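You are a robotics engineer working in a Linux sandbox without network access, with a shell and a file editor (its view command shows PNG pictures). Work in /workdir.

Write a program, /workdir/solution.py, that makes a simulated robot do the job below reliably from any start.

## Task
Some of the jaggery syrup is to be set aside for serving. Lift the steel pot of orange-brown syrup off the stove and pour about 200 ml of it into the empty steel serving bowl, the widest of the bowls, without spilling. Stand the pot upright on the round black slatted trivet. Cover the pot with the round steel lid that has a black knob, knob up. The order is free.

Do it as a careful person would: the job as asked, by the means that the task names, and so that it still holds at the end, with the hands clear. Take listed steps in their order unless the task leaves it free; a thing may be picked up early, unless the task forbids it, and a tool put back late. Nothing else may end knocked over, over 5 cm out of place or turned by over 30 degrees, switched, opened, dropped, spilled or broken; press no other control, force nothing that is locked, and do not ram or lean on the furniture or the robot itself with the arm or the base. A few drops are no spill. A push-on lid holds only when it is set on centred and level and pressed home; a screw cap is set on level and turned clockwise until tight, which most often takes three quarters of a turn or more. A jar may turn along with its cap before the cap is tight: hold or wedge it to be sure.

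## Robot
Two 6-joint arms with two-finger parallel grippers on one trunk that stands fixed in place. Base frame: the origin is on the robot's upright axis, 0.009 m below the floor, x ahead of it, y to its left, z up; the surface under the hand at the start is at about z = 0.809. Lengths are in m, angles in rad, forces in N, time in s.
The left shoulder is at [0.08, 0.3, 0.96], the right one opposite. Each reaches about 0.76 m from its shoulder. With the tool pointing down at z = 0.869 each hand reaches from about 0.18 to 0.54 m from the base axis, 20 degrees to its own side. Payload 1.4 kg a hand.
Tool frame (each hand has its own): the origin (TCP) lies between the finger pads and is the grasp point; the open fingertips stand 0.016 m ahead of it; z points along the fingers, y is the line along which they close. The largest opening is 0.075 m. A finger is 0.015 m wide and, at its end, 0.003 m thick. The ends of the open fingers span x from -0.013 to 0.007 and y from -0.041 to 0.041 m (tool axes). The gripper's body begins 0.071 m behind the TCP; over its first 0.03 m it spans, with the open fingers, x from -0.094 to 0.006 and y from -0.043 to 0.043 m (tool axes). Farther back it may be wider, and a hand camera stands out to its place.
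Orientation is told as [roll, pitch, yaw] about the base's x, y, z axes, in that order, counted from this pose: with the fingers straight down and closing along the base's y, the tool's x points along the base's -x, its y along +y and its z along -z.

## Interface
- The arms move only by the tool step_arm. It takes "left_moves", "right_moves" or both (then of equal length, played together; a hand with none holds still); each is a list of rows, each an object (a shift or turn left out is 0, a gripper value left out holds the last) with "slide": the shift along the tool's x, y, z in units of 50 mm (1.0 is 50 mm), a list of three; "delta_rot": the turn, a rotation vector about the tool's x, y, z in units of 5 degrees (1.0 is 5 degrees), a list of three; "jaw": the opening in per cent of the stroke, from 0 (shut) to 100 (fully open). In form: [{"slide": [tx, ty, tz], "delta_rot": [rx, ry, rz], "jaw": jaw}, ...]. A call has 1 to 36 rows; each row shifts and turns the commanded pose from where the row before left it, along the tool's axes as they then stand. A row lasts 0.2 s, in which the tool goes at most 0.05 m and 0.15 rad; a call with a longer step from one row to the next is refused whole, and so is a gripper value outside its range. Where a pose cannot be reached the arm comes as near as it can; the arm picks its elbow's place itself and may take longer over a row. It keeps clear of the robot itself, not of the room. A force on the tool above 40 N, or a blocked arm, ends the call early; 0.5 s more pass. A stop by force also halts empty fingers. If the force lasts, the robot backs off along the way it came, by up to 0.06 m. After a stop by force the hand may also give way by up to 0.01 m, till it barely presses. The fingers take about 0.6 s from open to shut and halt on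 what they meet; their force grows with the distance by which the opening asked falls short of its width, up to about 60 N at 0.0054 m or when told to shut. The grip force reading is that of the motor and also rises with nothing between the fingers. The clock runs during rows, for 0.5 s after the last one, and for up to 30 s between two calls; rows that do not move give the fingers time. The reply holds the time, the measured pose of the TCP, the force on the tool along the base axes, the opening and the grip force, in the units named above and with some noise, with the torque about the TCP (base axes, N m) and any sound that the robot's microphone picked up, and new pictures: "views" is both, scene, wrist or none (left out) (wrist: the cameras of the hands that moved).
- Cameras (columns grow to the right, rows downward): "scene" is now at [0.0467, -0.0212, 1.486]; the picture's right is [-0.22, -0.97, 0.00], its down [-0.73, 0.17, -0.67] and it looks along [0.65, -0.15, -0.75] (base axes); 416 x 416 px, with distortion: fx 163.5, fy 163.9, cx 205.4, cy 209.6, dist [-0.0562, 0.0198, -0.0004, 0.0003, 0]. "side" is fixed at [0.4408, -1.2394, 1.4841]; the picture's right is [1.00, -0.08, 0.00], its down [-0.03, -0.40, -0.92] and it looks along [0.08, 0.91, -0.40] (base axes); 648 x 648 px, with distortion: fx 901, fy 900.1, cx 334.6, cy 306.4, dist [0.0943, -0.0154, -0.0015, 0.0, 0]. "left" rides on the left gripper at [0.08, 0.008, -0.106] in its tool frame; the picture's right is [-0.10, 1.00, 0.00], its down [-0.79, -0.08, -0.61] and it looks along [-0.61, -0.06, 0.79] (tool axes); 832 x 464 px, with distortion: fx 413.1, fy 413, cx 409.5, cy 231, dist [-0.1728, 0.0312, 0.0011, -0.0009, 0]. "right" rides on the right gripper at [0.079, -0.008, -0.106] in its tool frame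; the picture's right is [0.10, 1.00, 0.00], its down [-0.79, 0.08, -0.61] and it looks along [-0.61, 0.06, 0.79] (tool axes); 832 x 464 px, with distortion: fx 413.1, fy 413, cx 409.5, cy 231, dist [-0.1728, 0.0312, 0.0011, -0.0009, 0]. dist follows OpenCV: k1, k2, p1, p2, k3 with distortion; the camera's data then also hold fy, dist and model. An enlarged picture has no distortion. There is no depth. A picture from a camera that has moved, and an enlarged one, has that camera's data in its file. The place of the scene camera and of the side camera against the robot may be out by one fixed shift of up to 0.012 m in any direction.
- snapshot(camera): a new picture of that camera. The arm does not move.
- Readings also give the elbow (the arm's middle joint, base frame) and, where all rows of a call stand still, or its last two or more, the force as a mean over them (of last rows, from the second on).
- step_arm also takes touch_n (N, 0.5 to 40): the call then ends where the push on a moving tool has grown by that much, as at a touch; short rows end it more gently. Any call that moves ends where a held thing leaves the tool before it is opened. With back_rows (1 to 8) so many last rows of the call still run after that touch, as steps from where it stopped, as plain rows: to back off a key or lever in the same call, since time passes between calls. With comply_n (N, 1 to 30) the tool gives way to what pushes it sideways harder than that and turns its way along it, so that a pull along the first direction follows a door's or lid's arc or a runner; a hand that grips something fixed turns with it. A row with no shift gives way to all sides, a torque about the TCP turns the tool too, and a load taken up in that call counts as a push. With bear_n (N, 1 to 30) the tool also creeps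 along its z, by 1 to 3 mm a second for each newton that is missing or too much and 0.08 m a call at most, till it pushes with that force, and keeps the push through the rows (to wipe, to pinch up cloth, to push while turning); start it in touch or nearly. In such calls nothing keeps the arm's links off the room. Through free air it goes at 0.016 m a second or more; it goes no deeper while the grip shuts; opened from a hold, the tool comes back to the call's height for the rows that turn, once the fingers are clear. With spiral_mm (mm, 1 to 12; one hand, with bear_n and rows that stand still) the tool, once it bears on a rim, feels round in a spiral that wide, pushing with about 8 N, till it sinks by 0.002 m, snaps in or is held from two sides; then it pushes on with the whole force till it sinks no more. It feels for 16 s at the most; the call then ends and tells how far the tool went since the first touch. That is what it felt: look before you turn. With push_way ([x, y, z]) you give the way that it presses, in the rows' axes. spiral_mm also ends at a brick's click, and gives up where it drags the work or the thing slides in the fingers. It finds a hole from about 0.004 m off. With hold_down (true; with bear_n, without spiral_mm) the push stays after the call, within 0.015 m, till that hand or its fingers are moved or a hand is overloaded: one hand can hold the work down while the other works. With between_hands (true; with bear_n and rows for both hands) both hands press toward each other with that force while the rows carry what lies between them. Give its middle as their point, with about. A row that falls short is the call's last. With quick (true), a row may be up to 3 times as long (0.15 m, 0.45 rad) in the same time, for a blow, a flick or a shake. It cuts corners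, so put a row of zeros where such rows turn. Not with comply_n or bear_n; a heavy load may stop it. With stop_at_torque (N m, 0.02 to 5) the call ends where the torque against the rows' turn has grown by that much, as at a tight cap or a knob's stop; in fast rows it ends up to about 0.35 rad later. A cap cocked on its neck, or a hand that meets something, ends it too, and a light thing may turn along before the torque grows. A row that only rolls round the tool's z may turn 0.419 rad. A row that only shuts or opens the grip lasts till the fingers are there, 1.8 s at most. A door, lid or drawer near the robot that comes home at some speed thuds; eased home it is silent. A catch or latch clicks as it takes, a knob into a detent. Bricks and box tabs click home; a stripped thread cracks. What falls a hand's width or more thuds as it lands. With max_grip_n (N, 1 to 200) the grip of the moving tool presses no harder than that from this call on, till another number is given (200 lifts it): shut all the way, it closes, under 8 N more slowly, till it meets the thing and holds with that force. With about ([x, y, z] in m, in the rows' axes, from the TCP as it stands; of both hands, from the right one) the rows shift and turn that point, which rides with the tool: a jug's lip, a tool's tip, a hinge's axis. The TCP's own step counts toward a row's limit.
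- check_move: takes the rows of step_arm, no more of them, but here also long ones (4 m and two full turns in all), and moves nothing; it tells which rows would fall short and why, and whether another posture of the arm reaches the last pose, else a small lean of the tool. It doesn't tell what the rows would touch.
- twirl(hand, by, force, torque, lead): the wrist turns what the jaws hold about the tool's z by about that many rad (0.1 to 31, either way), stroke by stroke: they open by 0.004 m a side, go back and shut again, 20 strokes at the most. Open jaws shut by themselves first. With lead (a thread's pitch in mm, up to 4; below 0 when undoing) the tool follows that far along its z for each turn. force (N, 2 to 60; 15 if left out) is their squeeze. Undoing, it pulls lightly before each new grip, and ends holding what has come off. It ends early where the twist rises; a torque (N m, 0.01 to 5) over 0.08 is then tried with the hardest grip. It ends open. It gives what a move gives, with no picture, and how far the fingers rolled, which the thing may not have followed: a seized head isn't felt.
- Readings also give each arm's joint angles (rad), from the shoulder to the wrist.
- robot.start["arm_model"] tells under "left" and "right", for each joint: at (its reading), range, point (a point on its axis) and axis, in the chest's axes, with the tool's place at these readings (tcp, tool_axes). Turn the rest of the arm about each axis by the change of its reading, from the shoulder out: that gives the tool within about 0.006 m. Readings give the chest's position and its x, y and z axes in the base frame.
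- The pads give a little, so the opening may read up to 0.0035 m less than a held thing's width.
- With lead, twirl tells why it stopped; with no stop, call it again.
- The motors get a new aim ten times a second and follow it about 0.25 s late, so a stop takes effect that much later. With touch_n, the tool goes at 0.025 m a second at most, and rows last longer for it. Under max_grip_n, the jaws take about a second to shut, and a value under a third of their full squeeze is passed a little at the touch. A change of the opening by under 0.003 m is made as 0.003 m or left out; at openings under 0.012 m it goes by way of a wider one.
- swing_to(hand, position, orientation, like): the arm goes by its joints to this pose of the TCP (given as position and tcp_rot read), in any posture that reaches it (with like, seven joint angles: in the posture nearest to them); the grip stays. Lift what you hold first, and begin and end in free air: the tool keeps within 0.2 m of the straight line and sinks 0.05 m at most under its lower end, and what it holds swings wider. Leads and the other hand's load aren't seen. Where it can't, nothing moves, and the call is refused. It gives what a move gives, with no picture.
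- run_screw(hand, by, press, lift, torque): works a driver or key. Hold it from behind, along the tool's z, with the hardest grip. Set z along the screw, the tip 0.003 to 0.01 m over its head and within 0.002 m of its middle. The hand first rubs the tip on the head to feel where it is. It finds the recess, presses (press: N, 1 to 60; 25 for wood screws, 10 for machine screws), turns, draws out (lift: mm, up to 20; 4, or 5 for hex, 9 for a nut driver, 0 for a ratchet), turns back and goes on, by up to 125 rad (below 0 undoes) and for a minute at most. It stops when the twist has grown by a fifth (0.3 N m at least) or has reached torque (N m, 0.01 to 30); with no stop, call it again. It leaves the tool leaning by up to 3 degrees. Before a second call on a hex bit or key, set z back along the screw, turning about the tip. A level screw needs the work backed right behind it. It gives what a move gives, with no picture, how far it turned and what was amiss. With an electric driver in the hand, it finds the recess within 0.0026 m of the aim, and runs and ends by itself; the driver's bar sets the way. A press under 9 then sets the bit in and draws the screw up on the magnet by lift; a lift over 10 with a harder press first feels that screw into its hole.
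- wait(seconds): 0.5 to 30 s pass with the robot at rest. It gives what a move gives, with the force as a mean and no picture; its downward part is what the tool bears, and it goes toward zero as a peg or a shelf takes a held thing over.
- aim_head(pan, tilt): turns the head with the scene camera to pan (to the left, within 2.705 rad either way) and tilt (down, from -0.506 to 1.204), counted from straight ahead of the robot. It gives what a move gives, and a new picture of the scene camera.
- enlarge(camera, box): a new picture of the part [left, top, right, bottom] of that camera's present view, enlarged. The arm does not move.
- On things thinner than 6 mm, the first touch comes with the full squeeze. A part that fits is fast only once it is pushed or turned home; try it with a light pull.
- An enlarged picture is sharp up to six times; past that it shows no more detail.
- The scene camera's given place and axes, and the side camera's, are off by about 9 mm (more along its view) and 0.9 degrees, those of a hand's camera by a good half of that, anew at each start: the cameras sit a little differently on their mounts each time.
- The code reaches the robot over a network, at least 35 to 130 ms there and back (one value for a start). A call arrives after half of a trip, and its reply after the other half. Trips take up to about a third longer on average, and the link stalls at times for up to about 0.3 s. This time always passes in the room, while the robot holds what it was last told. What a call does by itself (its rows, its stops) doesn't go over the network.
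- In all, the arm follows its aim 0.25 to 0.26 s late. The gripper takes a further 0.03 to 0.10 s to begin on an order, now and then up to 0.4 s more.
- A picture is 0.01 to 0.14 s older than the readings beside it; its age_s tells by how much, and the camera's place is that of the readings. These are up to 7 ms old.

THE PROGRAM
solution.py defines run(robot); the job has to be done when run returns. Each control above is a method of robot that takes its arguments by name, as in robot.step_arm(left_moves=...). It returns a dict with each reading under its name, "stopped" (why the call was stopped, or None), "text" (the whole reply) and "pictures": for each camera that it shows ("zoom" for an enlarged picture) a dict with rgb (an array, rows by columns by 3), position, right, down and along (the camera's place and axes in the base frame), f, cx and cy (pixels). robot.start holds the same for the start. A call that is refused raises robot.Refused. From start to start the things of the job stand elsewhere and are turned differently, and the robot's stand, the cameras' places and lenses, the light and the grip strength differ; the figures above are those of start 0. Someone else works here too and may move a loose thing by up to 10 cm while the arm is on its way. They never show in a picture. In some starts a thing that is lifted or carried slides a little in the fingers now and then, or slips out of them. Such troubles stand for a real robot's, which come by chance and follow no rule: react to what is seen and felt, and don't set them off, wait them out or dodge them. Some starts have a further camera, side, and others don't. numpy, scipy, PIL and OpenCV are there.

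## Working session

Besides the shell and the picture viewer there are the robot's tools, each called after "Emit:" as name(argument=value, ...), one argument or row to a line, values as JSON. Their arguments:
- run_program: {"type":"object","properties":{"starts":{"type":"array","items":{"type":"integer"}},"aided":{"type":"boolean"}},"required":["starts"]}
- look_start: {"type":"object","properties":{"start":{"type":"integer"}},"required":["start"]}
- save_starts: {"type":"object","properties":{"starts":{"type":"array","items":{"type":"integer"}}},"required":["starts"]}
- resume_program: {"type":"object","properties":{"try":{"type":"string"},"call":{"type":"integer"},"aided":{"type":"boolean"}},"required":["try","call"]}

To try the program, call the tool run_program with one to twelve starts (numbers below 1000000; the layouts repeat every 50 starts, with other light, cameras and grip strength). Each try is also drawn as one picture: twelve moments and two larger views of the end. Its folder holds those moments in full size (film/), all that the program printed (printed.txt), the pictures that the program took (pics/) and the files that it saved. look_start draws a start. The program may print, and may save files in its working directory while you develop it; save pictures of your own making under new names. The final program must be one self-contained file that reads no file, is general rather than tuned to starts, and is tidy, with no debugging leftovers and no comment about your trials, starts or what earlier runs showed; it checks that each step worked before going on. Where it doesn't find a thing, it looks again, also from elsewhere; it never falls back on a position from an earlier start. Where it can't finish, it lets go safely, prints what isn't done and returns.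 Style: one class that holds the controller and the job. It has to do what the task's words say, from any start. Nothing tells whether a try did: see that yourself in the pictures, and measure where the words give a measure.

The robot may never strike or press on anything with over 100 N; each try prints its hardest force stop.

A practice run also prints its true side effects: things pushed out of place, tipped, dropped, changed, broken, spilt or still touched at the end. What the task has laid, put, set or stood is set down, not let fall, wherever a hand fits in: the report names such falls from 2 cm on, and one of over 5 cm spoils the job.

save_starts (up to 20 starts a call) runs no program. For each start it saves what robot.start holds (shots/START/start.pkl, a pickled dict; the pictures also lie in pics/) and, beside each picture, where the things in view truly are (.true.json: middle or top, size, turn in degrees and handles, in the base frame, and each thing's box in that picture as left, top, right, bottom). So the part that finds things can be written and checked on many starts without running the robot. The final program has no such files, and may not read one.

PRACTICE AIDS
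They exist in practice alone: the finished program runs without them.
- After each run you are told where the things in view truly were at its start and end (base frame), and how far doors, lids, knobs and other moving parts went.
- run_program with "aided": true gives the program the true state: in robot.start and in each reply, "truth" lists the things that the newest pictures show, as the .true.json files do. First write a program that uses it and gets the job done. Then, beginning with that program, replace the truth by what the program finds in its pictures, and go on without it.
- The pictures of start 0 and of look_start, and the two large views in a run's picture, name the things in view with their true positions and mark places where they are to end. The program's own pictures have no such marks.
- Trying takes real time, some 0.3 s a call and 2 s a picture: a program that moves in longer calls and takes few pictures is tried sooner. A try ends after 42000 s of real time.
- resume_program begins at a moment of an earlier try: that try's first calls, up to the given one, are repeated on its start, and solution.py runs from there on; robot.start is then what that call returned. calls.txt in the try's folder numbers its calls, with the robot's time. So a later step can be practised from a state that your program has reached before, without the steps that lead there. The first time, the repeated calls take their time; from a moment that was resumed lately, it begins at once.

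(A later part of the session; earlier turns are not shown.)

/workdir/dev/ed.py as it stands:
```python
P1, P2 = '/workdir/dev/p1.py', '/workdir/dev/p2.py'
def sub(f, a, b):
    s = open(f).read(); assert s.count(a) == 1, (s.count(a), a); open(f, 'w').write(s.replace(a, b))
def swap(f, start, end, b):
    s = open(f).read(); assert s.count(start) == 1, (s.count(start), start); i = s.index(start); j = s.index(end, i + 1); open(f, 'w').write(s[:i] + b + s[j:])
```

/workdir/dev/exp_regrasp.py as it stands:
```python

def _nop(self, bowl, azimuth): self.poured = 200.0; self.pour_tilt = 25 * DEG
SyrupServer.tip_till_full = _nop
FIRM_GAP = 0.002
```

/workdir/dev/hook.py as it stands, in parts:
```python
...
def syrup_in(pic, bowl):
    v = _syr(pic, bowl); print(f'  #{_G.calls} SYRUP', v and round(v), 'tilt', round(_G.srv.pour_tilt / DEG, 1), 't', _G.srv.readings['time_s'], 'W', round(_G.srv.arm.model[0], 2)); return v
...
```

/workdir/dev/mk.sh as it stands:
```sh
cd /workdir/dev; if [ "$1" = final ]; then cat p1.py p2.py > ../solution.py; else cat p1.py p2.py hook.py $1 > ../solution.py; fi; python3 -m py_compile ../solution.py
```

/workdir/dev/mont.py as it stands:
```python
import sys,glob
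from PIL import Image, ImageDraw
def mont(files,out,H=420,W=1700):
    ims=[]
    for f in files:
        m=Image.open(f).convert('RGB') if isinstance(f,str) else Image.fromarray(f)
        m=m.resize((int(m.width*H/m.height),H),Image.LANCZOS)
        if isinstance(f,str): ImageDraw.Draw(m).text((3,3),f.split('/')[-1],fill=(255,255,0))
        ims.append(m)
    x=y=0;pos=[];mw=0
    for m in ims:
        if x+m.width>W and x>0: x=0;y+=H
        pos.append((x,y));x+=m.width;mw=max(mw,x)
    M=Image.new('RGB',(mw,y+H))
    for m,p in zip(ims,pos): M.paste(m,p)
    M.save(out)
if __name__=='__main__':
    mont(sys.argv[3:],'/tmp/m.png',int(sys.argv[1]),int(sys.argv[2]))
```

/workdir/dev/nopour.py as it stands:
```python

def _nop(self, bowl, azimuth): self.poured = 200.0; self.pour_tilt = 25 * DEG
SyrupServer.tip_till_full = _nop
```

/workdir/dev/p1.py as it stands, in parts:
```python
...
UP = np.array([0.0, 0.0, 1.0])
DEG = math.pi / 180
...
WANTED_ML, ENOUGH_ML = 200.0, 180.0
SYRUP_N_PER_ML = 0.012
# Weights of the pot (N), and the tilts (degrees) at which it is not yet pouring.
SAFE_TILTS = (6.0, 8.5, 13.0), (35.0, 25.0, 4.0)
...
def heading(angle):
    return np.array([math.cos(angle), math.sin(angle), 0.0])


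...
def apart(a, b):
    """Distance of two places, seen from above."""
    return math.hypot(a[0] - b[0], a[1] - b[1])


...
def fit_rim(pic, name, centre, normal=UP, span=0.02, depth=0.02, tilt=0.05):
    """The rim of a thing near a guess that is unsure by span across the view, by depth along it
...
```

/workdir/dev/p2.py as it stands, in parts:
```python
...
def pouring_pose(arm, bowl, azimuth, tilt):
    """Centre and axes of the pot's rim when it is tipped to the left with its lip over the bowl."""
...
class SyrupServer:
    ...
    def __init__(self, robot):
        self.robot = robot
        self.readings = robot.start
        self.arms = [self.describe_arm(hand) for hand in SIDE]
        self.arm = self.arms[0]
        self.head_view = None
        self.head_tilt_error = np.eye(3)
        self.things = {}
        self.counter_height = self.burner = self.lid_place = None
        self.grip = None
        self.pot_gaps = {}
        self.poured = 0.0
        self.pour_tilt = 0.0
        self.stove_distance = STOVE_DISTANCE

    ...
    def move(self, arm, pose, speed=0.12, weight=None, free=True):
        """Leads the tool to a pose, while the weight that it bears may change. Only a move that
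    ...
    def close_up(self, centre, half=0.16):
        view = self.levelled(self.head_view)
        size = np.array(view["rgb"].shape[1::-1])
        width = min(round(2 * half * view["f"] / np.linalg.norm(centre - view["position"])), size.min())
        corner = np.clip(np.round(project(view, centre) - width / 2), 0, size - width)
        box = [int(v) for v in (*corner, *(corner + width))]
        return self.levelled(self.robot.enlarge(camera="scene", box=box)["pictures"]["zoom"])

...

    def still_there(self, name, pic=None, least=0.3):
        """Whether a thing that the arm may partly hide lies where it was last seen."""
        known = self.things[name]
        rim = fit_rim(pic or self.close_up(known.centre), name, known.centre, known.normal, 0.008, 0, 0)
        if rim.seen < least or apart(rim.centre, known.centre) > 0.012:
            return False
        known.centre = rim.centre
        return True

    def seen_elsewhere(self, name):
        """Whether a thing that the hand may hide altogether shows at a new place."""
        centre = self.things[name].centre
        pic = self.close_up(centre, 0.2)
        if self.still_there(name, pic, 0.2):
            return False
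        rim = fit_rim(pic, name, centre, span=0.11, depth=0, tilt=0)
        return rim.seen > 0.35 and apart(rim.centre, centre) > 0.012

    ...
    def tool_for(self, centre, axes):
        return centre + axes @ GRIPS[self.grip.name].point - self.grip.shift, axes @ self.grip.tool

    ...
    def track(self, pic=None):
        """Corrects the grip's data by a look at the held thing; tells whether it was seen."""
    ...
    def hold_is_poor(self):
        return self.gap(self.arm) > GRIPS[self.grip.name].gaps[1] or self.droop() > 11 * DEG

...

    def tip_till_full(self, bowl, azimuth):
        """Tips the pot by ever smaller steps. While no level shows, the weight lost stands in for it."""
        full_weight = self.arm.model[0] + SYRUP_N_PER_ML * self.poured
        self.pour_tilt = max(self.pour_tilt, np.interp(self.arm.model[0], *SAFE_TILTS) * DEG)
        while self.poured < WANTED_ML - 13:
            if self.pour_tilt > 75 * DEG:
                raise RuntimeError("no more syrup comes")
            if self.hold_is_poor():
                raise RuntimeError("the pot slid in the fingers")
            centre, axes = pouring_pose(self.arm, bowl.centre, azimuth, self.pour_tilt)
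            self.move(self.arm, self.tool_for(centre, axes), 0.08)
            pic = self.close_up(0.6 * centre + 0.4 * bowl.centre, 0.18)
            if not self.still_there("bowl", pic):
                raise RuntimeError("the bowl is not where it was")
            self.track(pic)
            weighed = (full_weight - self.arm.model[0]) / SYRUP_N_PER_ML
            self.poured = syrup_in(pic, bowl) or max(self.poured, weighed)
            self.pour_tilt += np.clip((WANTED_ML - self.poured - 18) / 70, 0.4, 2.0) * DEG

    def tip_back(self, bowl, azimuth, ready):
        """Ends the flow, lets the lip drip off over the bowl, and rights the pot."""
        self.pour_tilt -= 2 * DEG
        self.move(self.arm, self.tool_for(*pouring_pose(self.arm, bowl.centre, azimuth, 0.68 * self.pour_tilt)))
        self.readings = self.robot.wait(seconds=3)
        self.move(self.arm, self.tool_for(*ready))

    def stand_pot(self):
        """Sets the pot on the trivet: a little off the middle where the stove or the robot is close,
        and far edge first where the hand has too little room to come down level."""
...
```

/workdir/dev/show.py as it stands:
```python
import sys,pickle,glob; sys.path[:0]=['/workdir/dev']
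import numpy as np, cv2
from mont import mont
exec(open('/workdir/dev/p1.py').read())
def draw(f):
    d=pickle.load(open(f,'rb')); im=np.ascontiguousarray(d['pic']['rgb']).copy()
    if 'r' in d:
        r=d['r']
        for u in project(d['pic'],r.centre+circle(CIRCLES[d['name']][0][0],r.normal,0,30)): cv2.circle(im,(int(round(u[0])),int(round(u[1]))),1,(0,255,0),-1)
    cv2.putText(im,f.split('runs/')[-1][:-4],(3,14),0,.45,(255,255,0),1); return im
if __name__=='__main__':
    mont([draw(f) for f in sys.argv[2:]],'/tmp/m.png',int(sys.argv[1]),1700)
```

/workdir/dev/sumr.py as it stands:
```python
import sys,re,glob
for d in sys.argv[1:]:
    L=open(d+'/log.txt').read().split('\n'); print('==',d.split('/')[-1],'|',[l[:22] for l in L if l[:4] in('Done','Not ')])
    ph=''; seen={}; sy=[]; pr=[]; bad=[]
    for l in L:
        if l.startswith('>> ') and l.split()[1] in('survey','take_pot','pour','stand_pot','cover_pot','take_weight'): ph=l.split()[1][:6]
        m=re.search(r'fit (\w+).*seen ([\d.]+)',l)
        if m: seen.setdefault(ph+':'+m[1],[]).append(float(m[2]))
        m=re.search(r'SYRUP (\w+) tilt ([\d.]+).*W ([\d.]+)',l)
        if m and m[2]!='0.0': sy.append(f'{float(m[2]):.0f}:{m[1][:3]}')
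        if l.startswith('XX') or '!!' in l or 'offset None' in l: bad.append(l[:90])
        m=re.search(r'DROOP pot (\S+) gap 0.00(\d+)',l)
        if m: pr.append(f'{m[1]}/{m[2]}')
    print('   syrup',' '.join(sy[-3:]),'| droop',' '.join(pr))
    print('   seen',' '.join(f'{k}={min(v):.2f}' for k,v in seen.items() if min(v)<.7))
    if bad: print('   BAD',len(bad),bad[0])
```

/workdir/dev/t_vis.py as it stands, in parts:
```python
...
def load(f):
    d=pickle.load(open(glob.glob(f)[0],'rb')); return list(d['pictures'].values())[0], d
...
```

```bash
cd /workdir && python3 dev/sumr.py runs/039_*; awk '/>> take_pot/{c++} c>=2' runs/039_start150/log.txt | head -48 | cut -c1-190
```

```text
== 039_start150 | ['Not done, as the bowl ']
   syrup 32:53 32:105 32:111 | droop 4/26 4/26 4/26 3/26 2/26 3/29 3/29 3/29 3/29 4/29 4/29 4/29 4/29 4/29 4/29 4/29 4/29 4/29 4/29 4/29 4/29 4/29 4/29 4/29 4/29 4/29 4/29 4/29 4/29 4/29 4/29 4/29 4/29 4/29 4/29 4/29 3/29 2/29
   seen take_p:pot=0.54 take_w:pot=0.69 take_w:bowl=0.22 pour:bowl=0.21
   BAD 7 XX pour RuntimeError('the bowl is not where it was')
>> take_pot # 52 []
  #54 fit pot [0.5691 -0.1718 0.8763] d [-3 -2 -0] n [0 -0] lean 0.1 seen 0.91 TRUE [0.566, -0.168, 0.847] tilt 0 yaw -52.0 [0.81, 0.884]
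    #56 mv l t92.4 to [0.412 -0.026 1.15] room 56 bend 1.23 err [-3 -0 -3] dq [0.1 -0.3 0.8 -0.1 -0.2 0.3] s [1 1 -1 -1 -1 1] W 0.0 F [-1.5, 1.7, -1.8] gap 0.075
  cam offset [0.0019 -0.0014 -0.0042]
    #58 mv l t96.5 to [0.426 -0.076 0.939] room 25 bend 1.81 err [1 -0 -2] dq [-0 0.4 -0.3 0.2 0.2 -0.2] s [1 1 -1 -1 1 -1] W 0.0 F [-2.6, 4.0, 0.8] gap 0.075
  #59 fit pot [0.5625 -0.1743 0.8937] d [-7 -3 17] n [-1.5 -1.9] lean 2.4 seen 0.91 TRUE [0.566, -0.168, 0.847] tilt 0 yaw -52.0 [0.81, 0.884]
    #61 mv l t100.2 to [0.446 -0.132 0.899] room 22 bend 1.50 err [-0 -2 3] dq [0.1 -0.3 -0.2 0.1 -0 0.2] s [1 1 -1 1 1 -1] W 0.0 F [-1.8, 3.4, 3.0] gap 0.0381
    #62 mv l t101.4 to [0.446 -0.132 0.899] room 22 bend 1.50 err [0 0 0] dq [-0.1 0.1 0.1 -0.4 -0.1 -0.3] s [0 1 1 0 1 -1] W 0.0 F [-0.5, -0.6, 2.0] gap 0.0381
  #63 fit pot [0.5692 -0.1718 0.8763] d [0 0 0] n [0 -0] lean 0.1 seen 0.93 TRUE [0.566, -0.168, 0.847] tilt 0 yaw -52.0 [0.81, 0.884]
    #64 mv l t104.3 to [0.478 -0.145 0.892] room 26 bend 1.34 err [0 1 4] dq [-0 -0.2 0.2 -0.9 0.2 -0.2] s [-1 1 -1 1 -1 -1] W 0.0 F [-2.9, 4.2, 1.6] gap 0.0381
    #66 mv l t107.9 to [0.485 -0.147 0.892] room 28 bend 1.31 err [-2 -0 5] dq [0.3 -0.3 0.1 -0.7 0.6 -0.1] s [-1 1 -1 1 -1 -1] W 0.0 F [-4.6, 3.8, 1.5] gap 0.0121
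>> grasp # 66 ['pot', np.float64(-0.35779249665883756)]
  #68 fit pot [0.5723 -0.1732 0.8763] d [3 -1 -0] n [0 -0] lean 0.1 seen 0.84 TRUE [0.568, -0.17, 0.848] tilt 0 yaw -51.0 [0.81, 0.885]
>> take_weight # 68 []
    #69 mv l t111.2 to [0.483 -0.147 0.901] room 28 bend 1.31 err [2 2 2] dq [-0.1 0.4 -0.3 -1.3 0.5 -0.2] s [-1 -1 1 1 -1 -1] W 8.5 F [3.1, -6.6, -13.3] gap 0.0029
    #70 mv l t114.2 to [0.461 -0.139 0.906] room 2 bend 1.38 err [1 0 -1] dq [-0.1 0.1 0.1 -0 -0.4 0.3] s [1 1 1 -1 1 -1] W 8.6 F [0.8, 0.2, -5.6] gap 0.0029
  #71 fit pot [0.5518 -0.165 0.9011] d [7 -2 -6] n [-10.6 4.1] lean 11.4 seen 0.87 TRUE [0.556, -0.164, 0.872] tilt 12 yaw -52.0 [0.811, 0.933]
  DROOP pot 3 gap 0.0029 force 60.4
    #72 mv l t116.2 to [0.455 -0.137 0.909] room -3 bend 1.39 err [1 -3 -12] dq [0 0.2 -0.1 3.6 -0.5 0.2] s [1 1 1 -1 1 -1] W 8.6 F [2.1, -2.9, -8.3] gap 0.0029
    #73 mv l t118.2 to [0.455 -0.137 0.909] room -3 bend 1.39 err [1 -3 -11] dq [0 0.2 -0.1 3.7 -0.3 -0.2] s [1 -1 1 -1 1 -1] W 8.5 F [1.1, -1.5, -10.3] gap 0.0029
  #74 fit pot [0.5455 -0.1676 0.8924] d [-0 -0 -1] n [-11.4 1.5] lean 11.5 seen 0.84 TRUE [0.55, -0.165, 0.864] tilt 12 yaw -53.0 [0.801, 0.926]
  DROOP pot 3 gap 0.0029 force 60.3
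    #75 mv l t120.5 to [0.456 -0.137 0.91] room -3 bend 1.39 err [1 -3 -13] dq [-0 0.2 0.1 3.4 -0.6 -0.2] s [0 -1 1 -1 1 1] W 8.3 F [2.0, -5.4, -12.8] gap 0.0029
    #76 mv l t122.4 to [0.456 -0.137 0.91] room -3 bend 1.39 err [1 -4 -10] dq [-0 0.1 -0.1 3.3 -0.6 0.4] s [1 -1 0 -1 1 1] W 8.4 F [0.4, -1.1, -13.3] gap 0.0029
  #77 fit pot [0.5455 -0.1684 0.8948] d [-0 -1 -0] n [-11.4 2.4] lean 11.6 seen 0.85 TRUE [0.55, -0.166, 0.866] tilt 12 yaw -53.0 [0.804, 0.928]
  DROOP pot 3 gap 0.0029 force 59.9
    #78 mv l t124.7 to [0.456 -0.137 0.91] room -4 bend 1.39 err [0 -4 -10] dq [0 -0.1 0.1 3.6 -0.5 0.3] s [0 -1 1 -1 1 -1] W 8.5 F [0.5, -0.1, -10.0] gap 0.0029
  #79 fit pot [0.5454 -0.1681 0.8956] d [-0 -0 0] n [-11.4 2.2] lean 11.7 seen 0.84 TRUE [0.55, -0.166, 0.867] tilt 12 yaw -53.0 [0.805, 0.929]
  DROOP pot 3 gap 0.0029 force 60.3
>> carry_over # 79 [-0.5598592397523607]
    #80 mv l t127.9 to [0.459 -0.141 1.06] room 10 bend 1.40 err [1 -1 4] dq [-0 0.1 -0.8 0 0.1 0.1] s [-1 -1 -1 1 -1 -1] W 8.4 F [-0.9, 1.0, -11.5] gap 0.0029
    #81 mv l t131.1 to [0.565 -0.026 1.06] room 6 bend 1.63 err [-1 -2 -2] dq [0.2 0.2 -0.1 0.1 0.4 -0.3] s [-1 -1 1 -1 -1 1] W 8.3 F [4.8, -5.2, -10.8] gap 0.0029
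  #82 fit pot [0.6442 -0.0746 1.0606] d [0 -7 -3] n [-13.6 9.8] lean 16.9 seen 0.93 TRUE [0.65, -0.077, 1.033] tilt 17 yaw -64.0 [0.962, 1.104]
  DROOP pot 4 gap 0.0029 force 60.1
  #83 fit bowl [0.5479 -0.4129 0.8415] d [-0 -0 -0] n [-0 -0] lean 0.0 seen 0.99 TRUE [0.546, -0.411, 0.822] tilt 0 yaw -116.0 [0.795, 0.849]
>> carry_over # 83 [np.float64(-1.352103025708352)]
    #84 mv l t135.4 to [0.428 -0.343 1.061] room 24 bend 0.71 err [1 -1 -0] dq [-0 0.2 -0.5 0.4 -0 -0.1] s [1 1 -1 1 -1 1] W 8.4 F [-4.2, 6.4, -8.9] gap 0.0029
  #85 fit pot [0.4568 -0.4317 1.0552] d [3 -3 -9] n [-2.8 17] lean 17.2 seen 0.91 TRUE [0.454, -0.439, 1.028] tilt 17 yaw -110.0 [0.956, 1.1]
  DROOP pot 4 gap 0.0029 force 59.9
    #86 mv l t138.0 to [0.425 -0.341 0.986] room 18 bend 0.75 err [0 0 1] dq [-0 -1 0.8 1.1 -0.1 0.1] s [1 1 0 -1 1 -1] W 8.7 F [-2.4, 3.5, -5.3] gap 0.0029
  #87 fit pot [0.4539 -0.4271 0.9811] d [0 1 1] n [-3.3 16.7] lean 17.1 seen 0.88 TRUE [0.451, -0.434, 0.954] tilt 17 yaw -110.0 [0.882, 1.025]
  DROOP pot 4 gap 0.0029 force 60.3
    #88 mv l t142.0 to [0.426 -0.343 0.997] room 26 bend 0.74 err [0 1 -1] dq [-0.1 0.1 0.4 -0.9 -0.2 0.4] s [-1 -1 -1 1 -1 1] W 8.4 F [-2.7, 1.9, -11.7] gap 0.0029
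  #89 fit bowl [0.5481 -0.4128 0.8415] d [0 0 0] n [-0 0] lean 0.0 seen 0.34 TRUE [0.546, -0.411, 0.822] tilt 0 yaw -116.0 [0.795, 0.849]
  #89 fit pot [0.4498 -0.4305 0.9618] d [-6 2 -4] n [23.2 5.7] lean 24.0 seen 0.69 TRUE [0.431, -0.431, 0.935] tilt 24 yaw -105.0 [0.851, 1.019]
  DROOP pot 4 gap 0.0029 force 60.0
  #89 SYRUP None tilt 23.9 t 142.0 W 8.41
    #90 mv l t144.1 to [0.433 -0.345 1.002] room 19 bend 0.66 err [1 -1 -5] dq [0 0.8 -0.6 0.2 0.2 -0.1] s [-1 1 -1 1 -1 1] W 8.5 F [-8.3, 11.6, -8.4] gap 0.0029
```

```bash
cd /workdir && grep "fit bowl\|SYRUP\|XX" runs/039_start150/log.txt | cut -c1-100 | sed -n 3,32p; python3 dev/show.py 480 runs/039_start150/f089_bowl.pkl runs/039_start150/f099_bowl.pkl $(ls runs/039_start150/f*_bowl.pkl | tail -2 | head -1)
```

```text
  #89 fit bowl [0.5481 -0.4128 0.8415] d [0 0 0] n [-0 0] lean 0.0 seen 0.34 TRUE [0.546, -0.411, 0.
  #89 SYRUP None tilt 23.9 t 142.0 W 8.41
  #91 fit bowl [0.548 -0.4137 0.8415] d [-0 -1 0] n [-0 -0] lean 0.0 seen 0.22 TRUE [0.546, -0.411, 
XX pour RuntimeError('the bowl is not where it was')
  #98 fit bowl [0.5479 -0.4129 0.8415] d [-0 -0 -0] n [-0 -0] lean 0.0 seen 0.99 TRUE [0.546, -0.411
  #99 SYRUP None tilt 23.9 t 158.5 W 7.84
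  #100 fit bowl [0.5479 -0.4129 0.8415] d [-0 0 -0] n [-0 -0] lean 0.0 seen 0.99 TRUE [0.546, -0.411
  #106 fit bowl [0.5481 -0.413 0.8415] d [0 -0 -0] n [0 0] lean 0.0 seen 0.33 TRUE [0.546, -0.411, 0
  #106 SYRUP None tilt 27.8 t 170.0 W 7.89
  #108 fit bowl [0.548 -0.4134 0.8415] d [-0 -0 0] n [-0 0] lean 0.0 seen 0.21 TRUE [0.546, -0.411, 
XX pour RuntimeError('the bowl is not where it was')
  #115 fit bowl [0.548 -0.413 0.8415] d [-0 0 -0] n [-0 -0] lean 0.0 seen 0.99 TRUE [0.546, -0.411, 
  #116 SYRUP None tilt 27.8 t 186.8 W 7.51
  #117 fit bowl [0.548 -0.413 0.8415] d [0 -0 -0] n [-0 -0] lean 0.0 seen 0.99 TRUE [0.546, -0.411, 
  #123 fit bowl [0.5481 -0.413 0.8415] d [0 -0 0] n [0 -0] lean 0.0 seen 0.31 TRUE [0.546, -0.411, 0
  #123 SYRUP None tilt 29.4 t 198.6 W 7.63
  #125 fit bowl [0.548 -0.4138 0.8415] d [-0 -1 0] n [0 -0] lean 0.0 seen 0.26 TRUE [0.546, -0.411, 
XX pour RuntimeError('the bowl is not where it was')
  #132 fit bowl [0.5479 -0.4129 0.8415] d [-0 0 -0] n [-0 0] lean 0.0 seen 0.99 TRUE [0.546, -0.411,
  #133 SYRUP 51 tilt 29.4 t 215.6 W 6.98
  #134 fit bowl [0.5479 -0.4129 0.8415] d [-0 0 -0] n [-0 0] lean 0.0 seen 0.99 TRUE [0.546, -0.411,
  #140 fit bowl [0.548 -0.4128 0.8415] d [0 0 -0] n [0 0] lean 0.0 seen 0.32 TRUE [0.546, -0.411, 0.
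  #140 SYRUP 51 tilt 29.6 t 227.1 W 7.31
  #142 fit bowl [0.548 -0.4131 0.8415] d [0 -0 -0] n [0 -0] lean 0.0 seen 0.23 TRUE [0.546, -0.411, 
XX pour RuntimeError('the bowl is not where it was')
  #149 fit bowl [0.5479 -0.4129 0.8415] d [-0 -0 -0] n [-0 0] lean 0.0 seen 0.99 TRUE [0.546, -0.411
  #150 SYRUP 62 tilt 29.5 t 243.9 W 7.12
  #151 fit bowl [0.5479 -0.4129 0.8415] d [-0 0 -0] n [-0 0] lean 0.0 seen 0.99 TRUE [0.546, -0.411,
  #157 fit bowl [0.548 -0.4133 0.8415] d [0 -0 0] n [0 0] lean 0.0 seen 0.30 TRUE [0.546, -0.411, 0.
XX pour RuntimeError('the bowl is not where it was')Traceback (most recent call last):
  File "/workdir/dev/show.py", line 12, in <module>
    mont([draw(f) for f in sys.argv[2:]],'/tmp/m.png',int(sys.argv[1]),1700)
          ~~~~^^^
  File "/workdir/dev/show.py", line 6, in draw
    d=pickle.load(open(f,'rb')); im=np.ascontiguousarray(d['pic']['rgb']).copy()
                  ~~~~^^^^^^^^
FileNotFoundError: [Errno 2] No such file or directory: 'runs/039_start150/f099_bowl.pkl'
```

View /tmp/m.png

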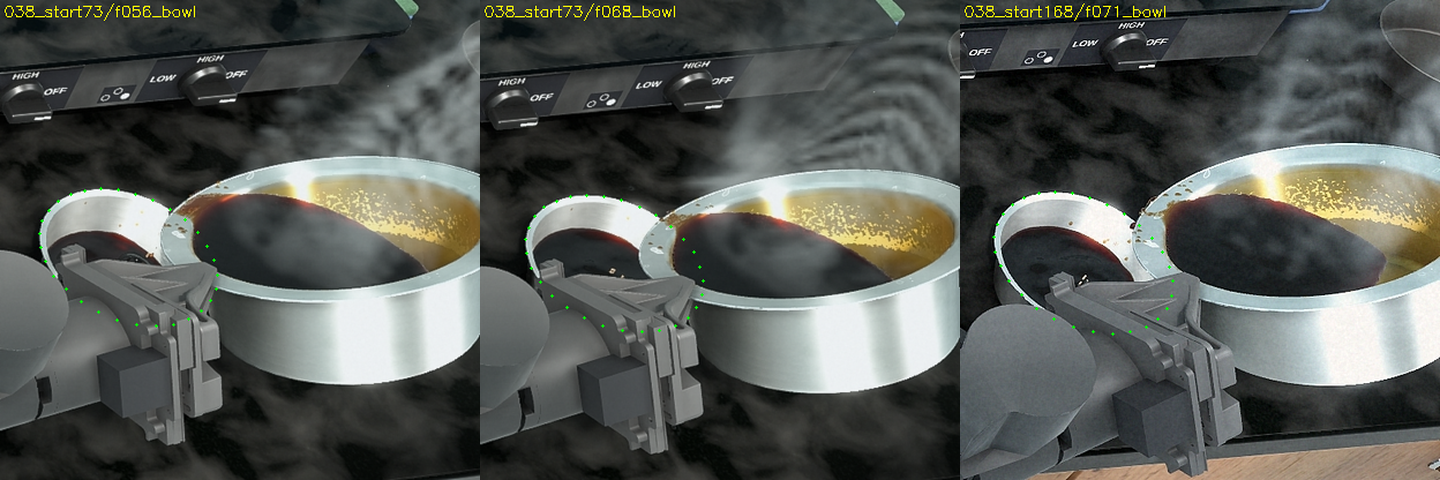

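```bash
cd /workdir && python3 dev/show.py 480 runs/039_start150/f089_bowl.pkl runs/039_start150/f142_bowl.pkl $(ls runs/039_start150/f*_bowl.pkl | tail -2 | head -1); sed -n '/^def fit_rim/,/^def likeness/p' dev/p1.py | head -90; grep "fit pot" runs/039_start150/log.txt | grep "#89\|#106\|#123\|#140" | cut -c1-160;  grep "fit pot" runs/038_start73/log.txt | grep "#42\|#44\|#56\|#68" | cut -c1-160
```

```text
def fit_rim(pic, name, centre, normal=UP, span=0.02, depth=0.02, tilt=0.05):
    """The rim of a thing near a guess that is unsure by span across the view, by depth along it
    and by tilt in its slope. With no depth the thing is taken to keep its height."""
    ray = centre - pic["position"]
    distance = max(ray @ pic["along"], 0.05)
    step = max(0.0022, span / 12, distance / pic["f"])
    sigma = 0.8 * step * pic["f"] / distance
    radius = CIRCLES[name][0][0]
    ray = unit(ray)
    across = unit(np.cross(ray, UP))
    axes = np.eye(5)
    axes[:3, :3] = across, np.cross(ray if depth else UP, across), ray
    steps = np.array([step, step, min(depth, step * distance / radius), *[min(tilt, step / radius)] * 2])

    def lattice(*counts):
        ranges = [np.arange(-n, n + 1) if size else [0] for n, size in zip(counts, steps)]
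        return np.stack(np.meshgrid(*ranges), -1).reshape(-1, 5) * steps @ axes

    prior = np.r_[centre, normal[:2] / normal[2]]
    wide = math.ceil(span / step)
    states = prior + lattice(wide, wide, round(depth / (steps[2] + 1e-9)), 0, 0)
    coarse, fine = edge_field(pic, sigma), edge_field(pic, max(0.8, sigma / 2))
    spread = np.array([span, span, depth, tilt, tilt]) / 2 + 1e-6
    image, around, fits = blurred(pic, 0.7), lattice(1, 1, 1, 1, 1), []
    for state in best_states(states, match(pic, coarse, name, states), 2.5 * step, 4):
        for field, scale in ((coarse, 1.0), (coarse, 0.7), (coarse, 0.5), (fine, 0.5), (fine, 0.3), (fine, 0.2)):
            near = state + scale * around
            state = near[match(pic, field, name, near).argmax()]
        fits += [refine_rim(pic, image, name, state, prior, spread, reach) for reach in (2.5, 5.0)]
    states, seen = map(np.array, zip(*fits))
    best = (seen + match(pic, fine, name, states)).argmax()
    return SimpleNamespace(centre=states[best, :3], normal=normal_of(states[best]), seen=seen[best])


def likeness(pic, name, centres):
  #89 fit pot [0.4498 -0.4305 0.9618] d [-6 2 -4] n [23.2 5.7] lean 24.0 seen 0.69 TRUE [0.431, -0.431, 0.935] tilt 24 yaw -105.0 [0.851, 1.019]
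  #106 fit pot [0.4525 -0.4311 0.957] d [-6 2 -5] n [27.3 6.1] lean 28.1 seen 0.74 TRUE [0.431, -0.431, 0.932] tilt 28 yaw -104.0 [0.842, 1.023]
  #123 fit pot [0.4546 -0.4284 0.9568] d [-6 3 -5] n [28.5 6.1] lean 29.3 seen 0.78 TRUE [0.433, -0.429, 0.932] tilt 29 yaw -103.0 [0.84, 1.024]
  #140 fit pot [0.4565 -0.4287 0.9642] d [-4 4 -4] n [28.2 6.8] lean 29.2 seen 0.72 TRUE [0.435, -0.43, 0.939] tilt 29 yaw -103.0 [0.846, 1.031]
  #42 fit pot [0.4162 -0.4434 0.9902] d [-3 -0 -0] n [-3.7 17.3] lean 17.8 seen 0.86 TRUE [0.408, -0.463, 0.967] tilt 18 yaw -121.0 [0.893, 1.041]
  #44 fit pot [0.4239 -0.439 0.9689] d [2 4 -0] n [20.7 14.6] lean 25.7 seen 0.69 TRUE [0.401, -0.457, 0.947] tilt 26 yaw -115.0 [0.861, 1.033]
  #56 fit pot [0.4242 -0.4368 0.9848] d [-2 1 0] n [28.7 19.9] lean 36.0 seen 0.64 TRUE [0.396, -0.458, 0.967] tilt 36 yaw -112.0 [0.865, 1.068]
  #68 fit pot [0.4284 -0.4362 0.9749] d [-0 0 -3] n [31.4 21] lean 39.2 seen 0.66 TRUE [0.398, -0.458, 0.959] tilt 39 yaw -110.0 [0.853, 1.065]
```

View /tmp/m.png

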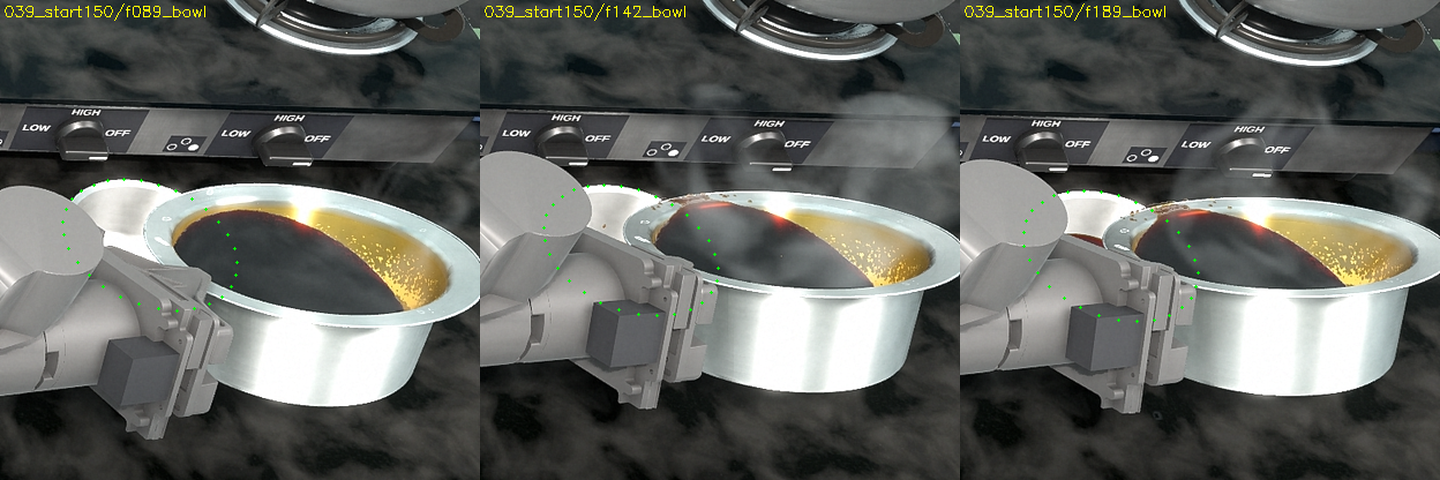

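```bash
cd /workdir && cat > dev/falsepos.py <<'E'
exec(open('/workdir/dev/p1.py').read())
import pickle,glob
rng=np.random.default_rng(0); out=[]
fs=[f for f in sorted(glob.glob('/workdir/runs/03[289]_*/f*_bowl.pkl'))]
for f in fs[::2]:
    d=pickle.load(open(f,'rb'))
    if not (.15<d['r'].seen<.8 and len(d['a'])==4): continue
    for k in range(5):
        g=d['r'].centre+rng.uniform(.025,.1)*heading(rng.uniform(0,6.3))
        r=fit_rim(d['pic'],'bowl',g,UP,.008,0,0)
        out.append(r.seen if apart(r.centre,g)<=.012 else 0)
print(len(out),np.percentile(out,[50,75,90,95,99,100]))
E
python3 dev/falsepos.py
```

```text
255 [0.1277573  0.18199805 0.21181019 0.23486559 0.25727835 0.26702663]
```

```bash
cd /workdir/dev && python3 - <<'E'
from ed import *
swap(P2,'    def still_there(','    def seen_elsewhere(','''    def still_there(self, name, pic=None, least=0.3):
        """Whether a thing that the arm may partly hide lies where it was last seen. Where it fits
        exactly, half as much of its rim will do."""
        known = self.things[name]
        rim = fit_rim(pic or self.close_up(known.centre), name, known.centre, known.normal, 0.008, 0, 0)
        off = apart(rim.centre, known.centre)
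        if off > 0.012 or rim.seen < (least if off > 0.002 else least / 2):
            return False
        known.centre = rim.centre
        return True

''')
E
sh mk.sh
```

```text
(no output)
```

Emit:
run_program(
  starts=[150,171,65,178,69,70],
  aided=true,
)

```text
start 150: the simulator could not run this start; take another

start 171: the simulator could not run this start; take another

start 65: the simulator could not run this start; take another

start 178: the simulator could not run this start; take another

start 69: the simulator could not run this start; take another

start 70: the simulator could not run this start; take another
```

```bash
cd /workdir; df -h /workdir /tmp | cat; du -sh runs shots dev; ls runs | tail -8; python3 -c "import solution; print('imports')"; free -g | head -2
```

```text
Filesystem      Size  Used Avail Use% Mounted on
/dev/vda        252G  6.2G   75G   8% /
/dev/vda        252G  6.2G   75G   8% /
4.4G	runs
401M	shots
520K	dev
033_start8
034_start68
035_start68
038_start150
038_start168
038_start21
038_start73
039_start150
imports
               total        used        free      shared  buff/cache   available
Mem:               3           0           3           0           0           3
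```

Emit:
run_program(
  starts=[150,171],
  aided=true,
)

```text
start 150: the program ran to its end; ended at 267 s after 167 calls; force stops 0; side effects: none; picture: runs/041_start150/film.png
truly, at the start (base frame, m): steel pot middle [0.808, -0.168, 0.977], turned -92.0 degrees; steel serving bowl middle [0.546, -0.411, 0.822], turned -116.0 degrees; trivet middle [0.563, -0.168, 0.802], turned 2.0 degrees; steel pot lid middle [0.407, 0.12, 0.808], turned 180.0 degrees; rear burner knob middle [0.65, -0.387, 0.85], turned to 0.0 degrees (shut 0.0, open 170.0); left burner knob middle [0.656, -0.222, 0.85], turned to 0.0 degrees (shut 0.0, open 170.0); wire strainer middle [0.667, 0.201, 0.819], turned -89.0 degrees; right burner knob middle [0.643, -0.551, 0.85], turned to 0.0 degrees (shut 0.0, open 170.0); pot tongs middle [0.764, 0.101, 0.8], turned -84.0 degrees; small steel bowl middle [0.82, 0.337, 0.814], turned -92.0 degrees; burner head middle [0.808, -0.168, 0.912], turned -92.0 degrees; pan support middle [0.81, -0.17, 0.919], turned -92.0 degrees; steel plate middle [0.74, 0.571, 0.805], turned -92.0 degrees; tongs arm middle [0.783, 0.088, 0.802], turned to 9.0 degrees (shut 0.0, open 32.0)
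truly, at the end (base frame, m): steel pot middle [0.555, -0.169, 0.847], turned -59.0 degrees; steel serving bowl middle [0.546, -0.411, 0.822], turned -116.0 degrees; trivet middle [0.563, -0.168, 0.802], turned 2.0 degrees; steel pot lid middle [0.553, -0.17, 0.894], turned 145.0 degrees
truly, parts that move: rear burner knob turns from 0 (shut) to 170 (open) degrees: 0 at the start, 0 to 0 on the way, 0 at the end; left burner knob turns from 0 (shut) to 170 (open) degrees: 0 at the start, 0 to 0 on the way, 0 at the end; right burner knob turns from 0 (shut) to 170 (open) degrees: 0 at the start, 0 to 0 on the way, 0 at the end; tongs arm turns from 0 (shut) to 32 (open) degrees: 9 at the start, 9 to 9 on the way, 9 at the end; left vessel cupboard door turns from 0 (shut) to 108 (open) degrees: 0 at the start, 0 to 0 on the way, 0 at the end
Done: about 228 ml are in the bowl, and the covered pot stands on the trivet.

start 171: the program ran to its end; ended at 189 s after 133 calls; force stops 0; side effects: none; picture: runs/041_start171/film.png
truly, at the start (base frame, m): steel pot middle [0.793, 0.124, 0.982], turned -84.0 degrees; steel serving bowl middle [0.553, -0.22, 0.827], turned -105.0 degrees; trivet middle [0.408, 0.074, 0.807], turned 8.0 degrees; steel pot lid middle [0.418, 0.295, 0.813], turned 133.0 degrees; right burner knob middle [0.683, -0.278, 0.855], turned to 0.0 degrees (shut 0.0, open 170.0); wire strainer middle [0.602, 0.47, 0.824], turned -81.0 degrees; rear burner knob middle [0.666, -0.114, 0.855], turned to 0.0 degrees (shut 0.0, open 170.0); pot tongs middle [0.712, 0.384, 0.805], turned -76.0 degrees; tongs arm middle [0.732, 0.375, 0.807], turned to 9.0 degrees (shut 0.0, open 32.0); left burner knob middle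 [0.65, 0.05, 0.855], turned to 0.0 degrees (shut 0.0, open 170.0); burner head middle [0.793, 0.124, 0.917], turned -84.0 degrees; pan support middle [0.794, 0.122, 0.924], turned -84.0 degrees; pan support middle [0.837, -0.323, 0.924], turned -84.0 degrees
truly, at the end (base frame, m): steel pot middle [0.411, 0.072, 0.852], turned -68.0 degrees; steel serving bowl middle [0.553, -0.22, 0.827], turned -105.0 degrees; trivet middle [0.408, 0.074, 0.807], turned 8.0 degrees; steel pot lid middle [0.407, 0.071, 0.899], turned 101.0 degrees
truly, parts that move: right burner knob turns from 0 (shut) to 170 (open) degrees: 0 at the start, 0 to 0 on the way, 0 at the end; rear burner knob turns from 0 (shut) to 170 (open) degrees: 0 at the start, 0 to 0 on the way, 0 at the end; tongs arm turns from 0 (shut) to 32 (open) degrees: 9 at the start, 9 to 9 on the way, 9 at the end; left burner knob turns from 0 (shut) to 170 (open) degrees: 0 at the start, 0 to 0 on the way, 0 at the end; left vessel cupboard door turns from 0 (shut) to 108 (open) degrees: 0 at the start, 0 to 0 on the way, 0 at the end
Done: about 204 ml are in the bowl, and the covered pot stands on the trivet.
```

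```bash
cd /workdir; grep "SYRUP\|fit bowl" runs/041_start150/log.txt | sed -E 's/fit bowl \[[^]]*\] //; s/ n \[.*seen/ seen/; s/TRUE.*//' | paste -sd' ' | sed 's/#\([0-9]*\) d/\n#\1 d/g' | tail -18; python3 dev/show.py 420 $(ls runs/041_start150/f*_bowl.pkl | tail -8)
```

```text
  
#6 d [3 -3 -9] seen 0.99    
#76 d [-0 -0 0] seen 0.99    
#82 d [0 -0 0] seen 0.36    #82 SYRUP None tilt 24.8 t 134.2 W 8.51   
#84 d [-0 -1 0] seen 0.26    #84 SYRUP None tilt 26.8 t 136.3 W 8.67   
#86 d [0 2 0] seen 0.28    #86 SYRUP None tilt 28.8 t 138.2 W 8.81   
#88 d [-0 -0 0] seen 0.22    #88 SYRUP None tilt 30.8 t 140.7 W 8.98   
#90 d [0 0 -0] seen 0.22    #90 SYRUP None tilt 32.8 t 143.0 W 8.69   
#92 d [-0 -0 0] seen 0.19    #92 SYRUP None tilt 34.8 t 145.5 W 8.18   
#94 d [-0 0 -0] seen 0.24    #94 SYRUP None tilt 36.8 t 148.4 W 7.71   
#96 d [0 0 -0] seen 0.25    #96 SYRUP None tilt 38.4 t 151.3 W 7.15   
#98 d [-0 -0 0] seen 0.30    #98 SYRUP None tilt 39.3 t 154.2 W 6.81   
#100 d [0 -0 -0] seen 0.31    #100 SYRUP None tilt 39.8 t 156.3 W 6.34   
#102 d [0 -1 -0] seen 0.35    #102 SYRUP None tilt 40.2 t 158.0 W 6.45   
#104 d [-0 -0 0] seen 0.31    #104 SYRUP None tilt 40.6 t 159.7 W 6.31   
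#106 d [0 1 0] seen 0.32    #106 SYRUP None tilt 41.0 t 161.4 W 6.3   
#113 d [-1 -1 0] seen 0.98    #114 SYRUP 228 tilt 39.4 t 176.7 W 5.29
```

View /tmp/m.png

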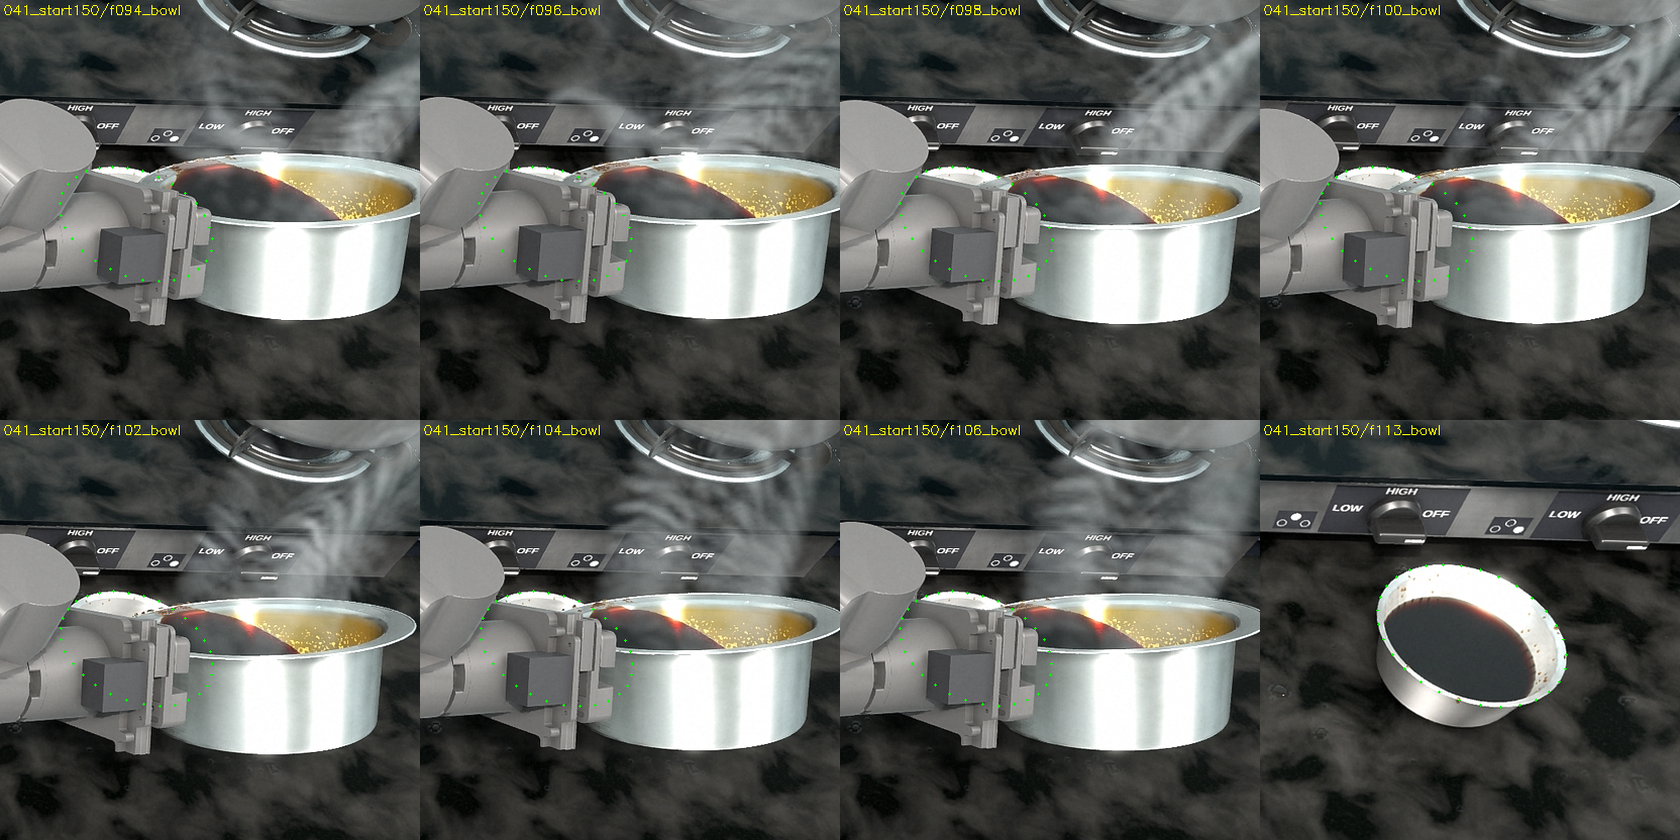

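```bash
cd /workdir && python3 - <<'E'
import re,glob,numpy as np
for d in sorted(glob.glob('runs/03[028]_*')+glob.glob('runs/041_*')):
    R=[(None if m[0]=='None' else float(m[0]),float(m[1]),float(m[2])) for m in re.findall(r'SYRUP (\w+) tilt ([\d.]+).*W ([\d.]+)',open(d+'/log.txt').read())]
    if len(R)<6: continue
    W=re.findall(r'mv l.* W (\S+)',open(d+'/log.txt').read().split('SYRUP')[0]); W0=float(W[-2])
    p=0; t0=R[0][1]; s=''
    for v,t,w in R[:-1]:
        p=max(p+(17*(t-t0) if p>60 else 0),(W0-w)/.012); t0=t
        if t>33: s+=f' {t:.1f}:{v and int(v)}/{(W0-w)/.012:.0f}/{p:.0f}'
    print(d[5:],W0,s[-115:],'END',R[-1][0])
E
```

```text
032_start103 8.4 3:166/197/200 37.7:174/196/207 38.1:172/209/214 38.5:179/218/221 38.9:181/223/227 39.3:186/227/234 39.7:191/216/241 END 207.0
032_start13 7.6 7:146/167/217 37.2:156/195/226 37.6:162/238/238 38.0:179/231/245 38.4:172/210/252 38.8:181/244/259 39.2:190/256/266 END 207.0
032_start53 8.5 2:147/153/189 37.7:164/173/197 38.1:171/207/207 38.5:181/198/213 38.9:186/218/220 39.3:184/248/248 39.7:195/200/255 END 207.0
032_start58 8.4 .4:102/80/110 36.5:127/130/130 37.3:151/145/145 37.8:152/156/156 38.2:176/181/181 38.6:174/178/188 39.0:191/172/194 END 200.0
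032_start61 8.2 6:134/126/140 37.3:154/161/161 37.7:162/168/168 38.1:169/195/195 38.5:176/188/202 38.9:184/201/209 39.3:190/181/215 END 200.0
032_start7 8.3 5:146/126/135 37.0:161/152/152 37.4:167/166/166 37.8:176/185/185 38.2:186/205/205 38.6:184/213/213 39.0:198/203/219 END 202.0
032_start72 8.5 9:123/120/120 36.8:159/147/147 37.2:162/180/180 37.6:174/198/198 38.0:178/198/204 38.4:181/191/211 38.8:190/197/218 END 204.0
032_start8 8.7 1:161/160/160 37.5:164/163/167 37.9:169/168/174 38.3:172/172/180 38.7:181/169/187 39.1:179/187/194 39.5:197/203/203 END 207.0
038_start168 8.4 8:152/135/135 37.3:159/142/144 37.7:169/144/150 38.1:172/163/163 38.5:178/164/170 38.9:184/174/177 39.3:195/190/190 END 202.0
038_start21 8.5 6.1:124/87/87 36.9:152/124/124 37.4:161/134/134 37.8:172/178/178 38.2:172/183/184 38.6:176/183/191 39.0:188/193/198 END 198.0
038_start73 8.4 6.2:116/66/84 37.2:149/103/103 37.6:164/118/118 38.0:179/143/143 38.4:178/162/162 38.8:184/186/186 39.2:193/179/193 END 202.0
041_start150 8.5 e/66/66 38.4:None/112/112 39.3:None/141/141 39.8:None/180/180 40.2:None/171/187 40.6:None/183/194 41.0:None/183/200 END 228.0
041_start171 8.4 6:159/148/148 37.0:151/163/163 37.5:164/178/178 37.9:171/173/184 38.3:178/208/208 38.7:184/196/214 39.1:188/198/221 END 204.0
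```

```bash
cd /workdir/dev && python3 - <<'E'
from ed import *
swap(P2,'    def tip_till_full(','        self.readings = self.robot.wait','''    def tip_till_full(self, bowl, azimuth):
        """Tips the pot by ever smaller steps. While no level shows, the weight lost stands in for it,
        or, once the syrup runs, the tilt gained."""
        full_weight = self.arm.model[0] + SYRUP_N_PER_ML * self.poured
        tilt = max(self.steepest_tilt - 1.6 * DEG, np.interp(self.arm.model[0], *SAFE_TILTS) * DEG)
        while self.poured < WANTED_ML - 13:
            if tilt > 75 * DEG:
                raise RuntimeError("no more syrup comes")
            if self.hold_is_poor():
                raise RuntimeError("the pot slid in the fingers")
            gained = max(tilt - self.steepest_tilt, 0)
            self.steepest_tilt += gained
            centre, axes = pouring_pose(self.arm, bowl.centre, azimuth, tilt)
            self.move(self.arm, self.tool_for(centre, axes), 0.08)
            pic = self.close_up(0.6 * centre + 0.4 * bowl.centre, 0.18)
            if not self.still_there("bowl", pic):
                raise RuntimeError("the bowl is not where it was")
            self.track(pic)
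            by_weight = (full_weight - self.arm.model[0]) / SYRUP_N_PER_ML
            by_tilt = self.poured + ML_PER_DEGREE * gained / DEG * (self.poured > 60)
            self.poured = syrup_in(pic, bowl) or max(by_weight, by_tilt)
            tilt += np.clip((WANTED_ML - self.poured - 18) / 70, 0.4, 2.0) * DEG

    def tip_back(self, bowl, azimuth, ready):
        """Ends the flow, lets the lip drip off over the bowl, and rights the pot."""
        eased = max(0.65 * self.steepest_tilt, min(self.steepest_tilt, 18 * DEG))
        self.move(self.arm, self.tool_for(*pouring_pose(self.arm, bowl.centre, azimuth, eased)))
''')
sub(P2,'''        eased = max(0.65 * self.steepest_tilt, min(self.steepest_tilt, 18 * DEG))
        self.move(self.arm, self.tool_for(*pouring_pose(self.arm, bowl.centre, azimuth, eased)))
''','''        self.move(self.arm, self.tool_for(*pouring_pose(self.arm, bowl.centre, azimuth, 0.65 * self.steepest_tilt)))
''')
sub(P1,'SYRUP_N_PER_ML = 0.012','SYRUP_N_PER_ML, ML_PER_DEGREE = 0.012, 18.0')
E
sed -i 's/pour_tilt/steepest_tilt/g' p2.py hook.py nopour.py exp_regrasp.py; grep -n steepest p2.py | wc -l; sh mk.sh
```

```text
6
```

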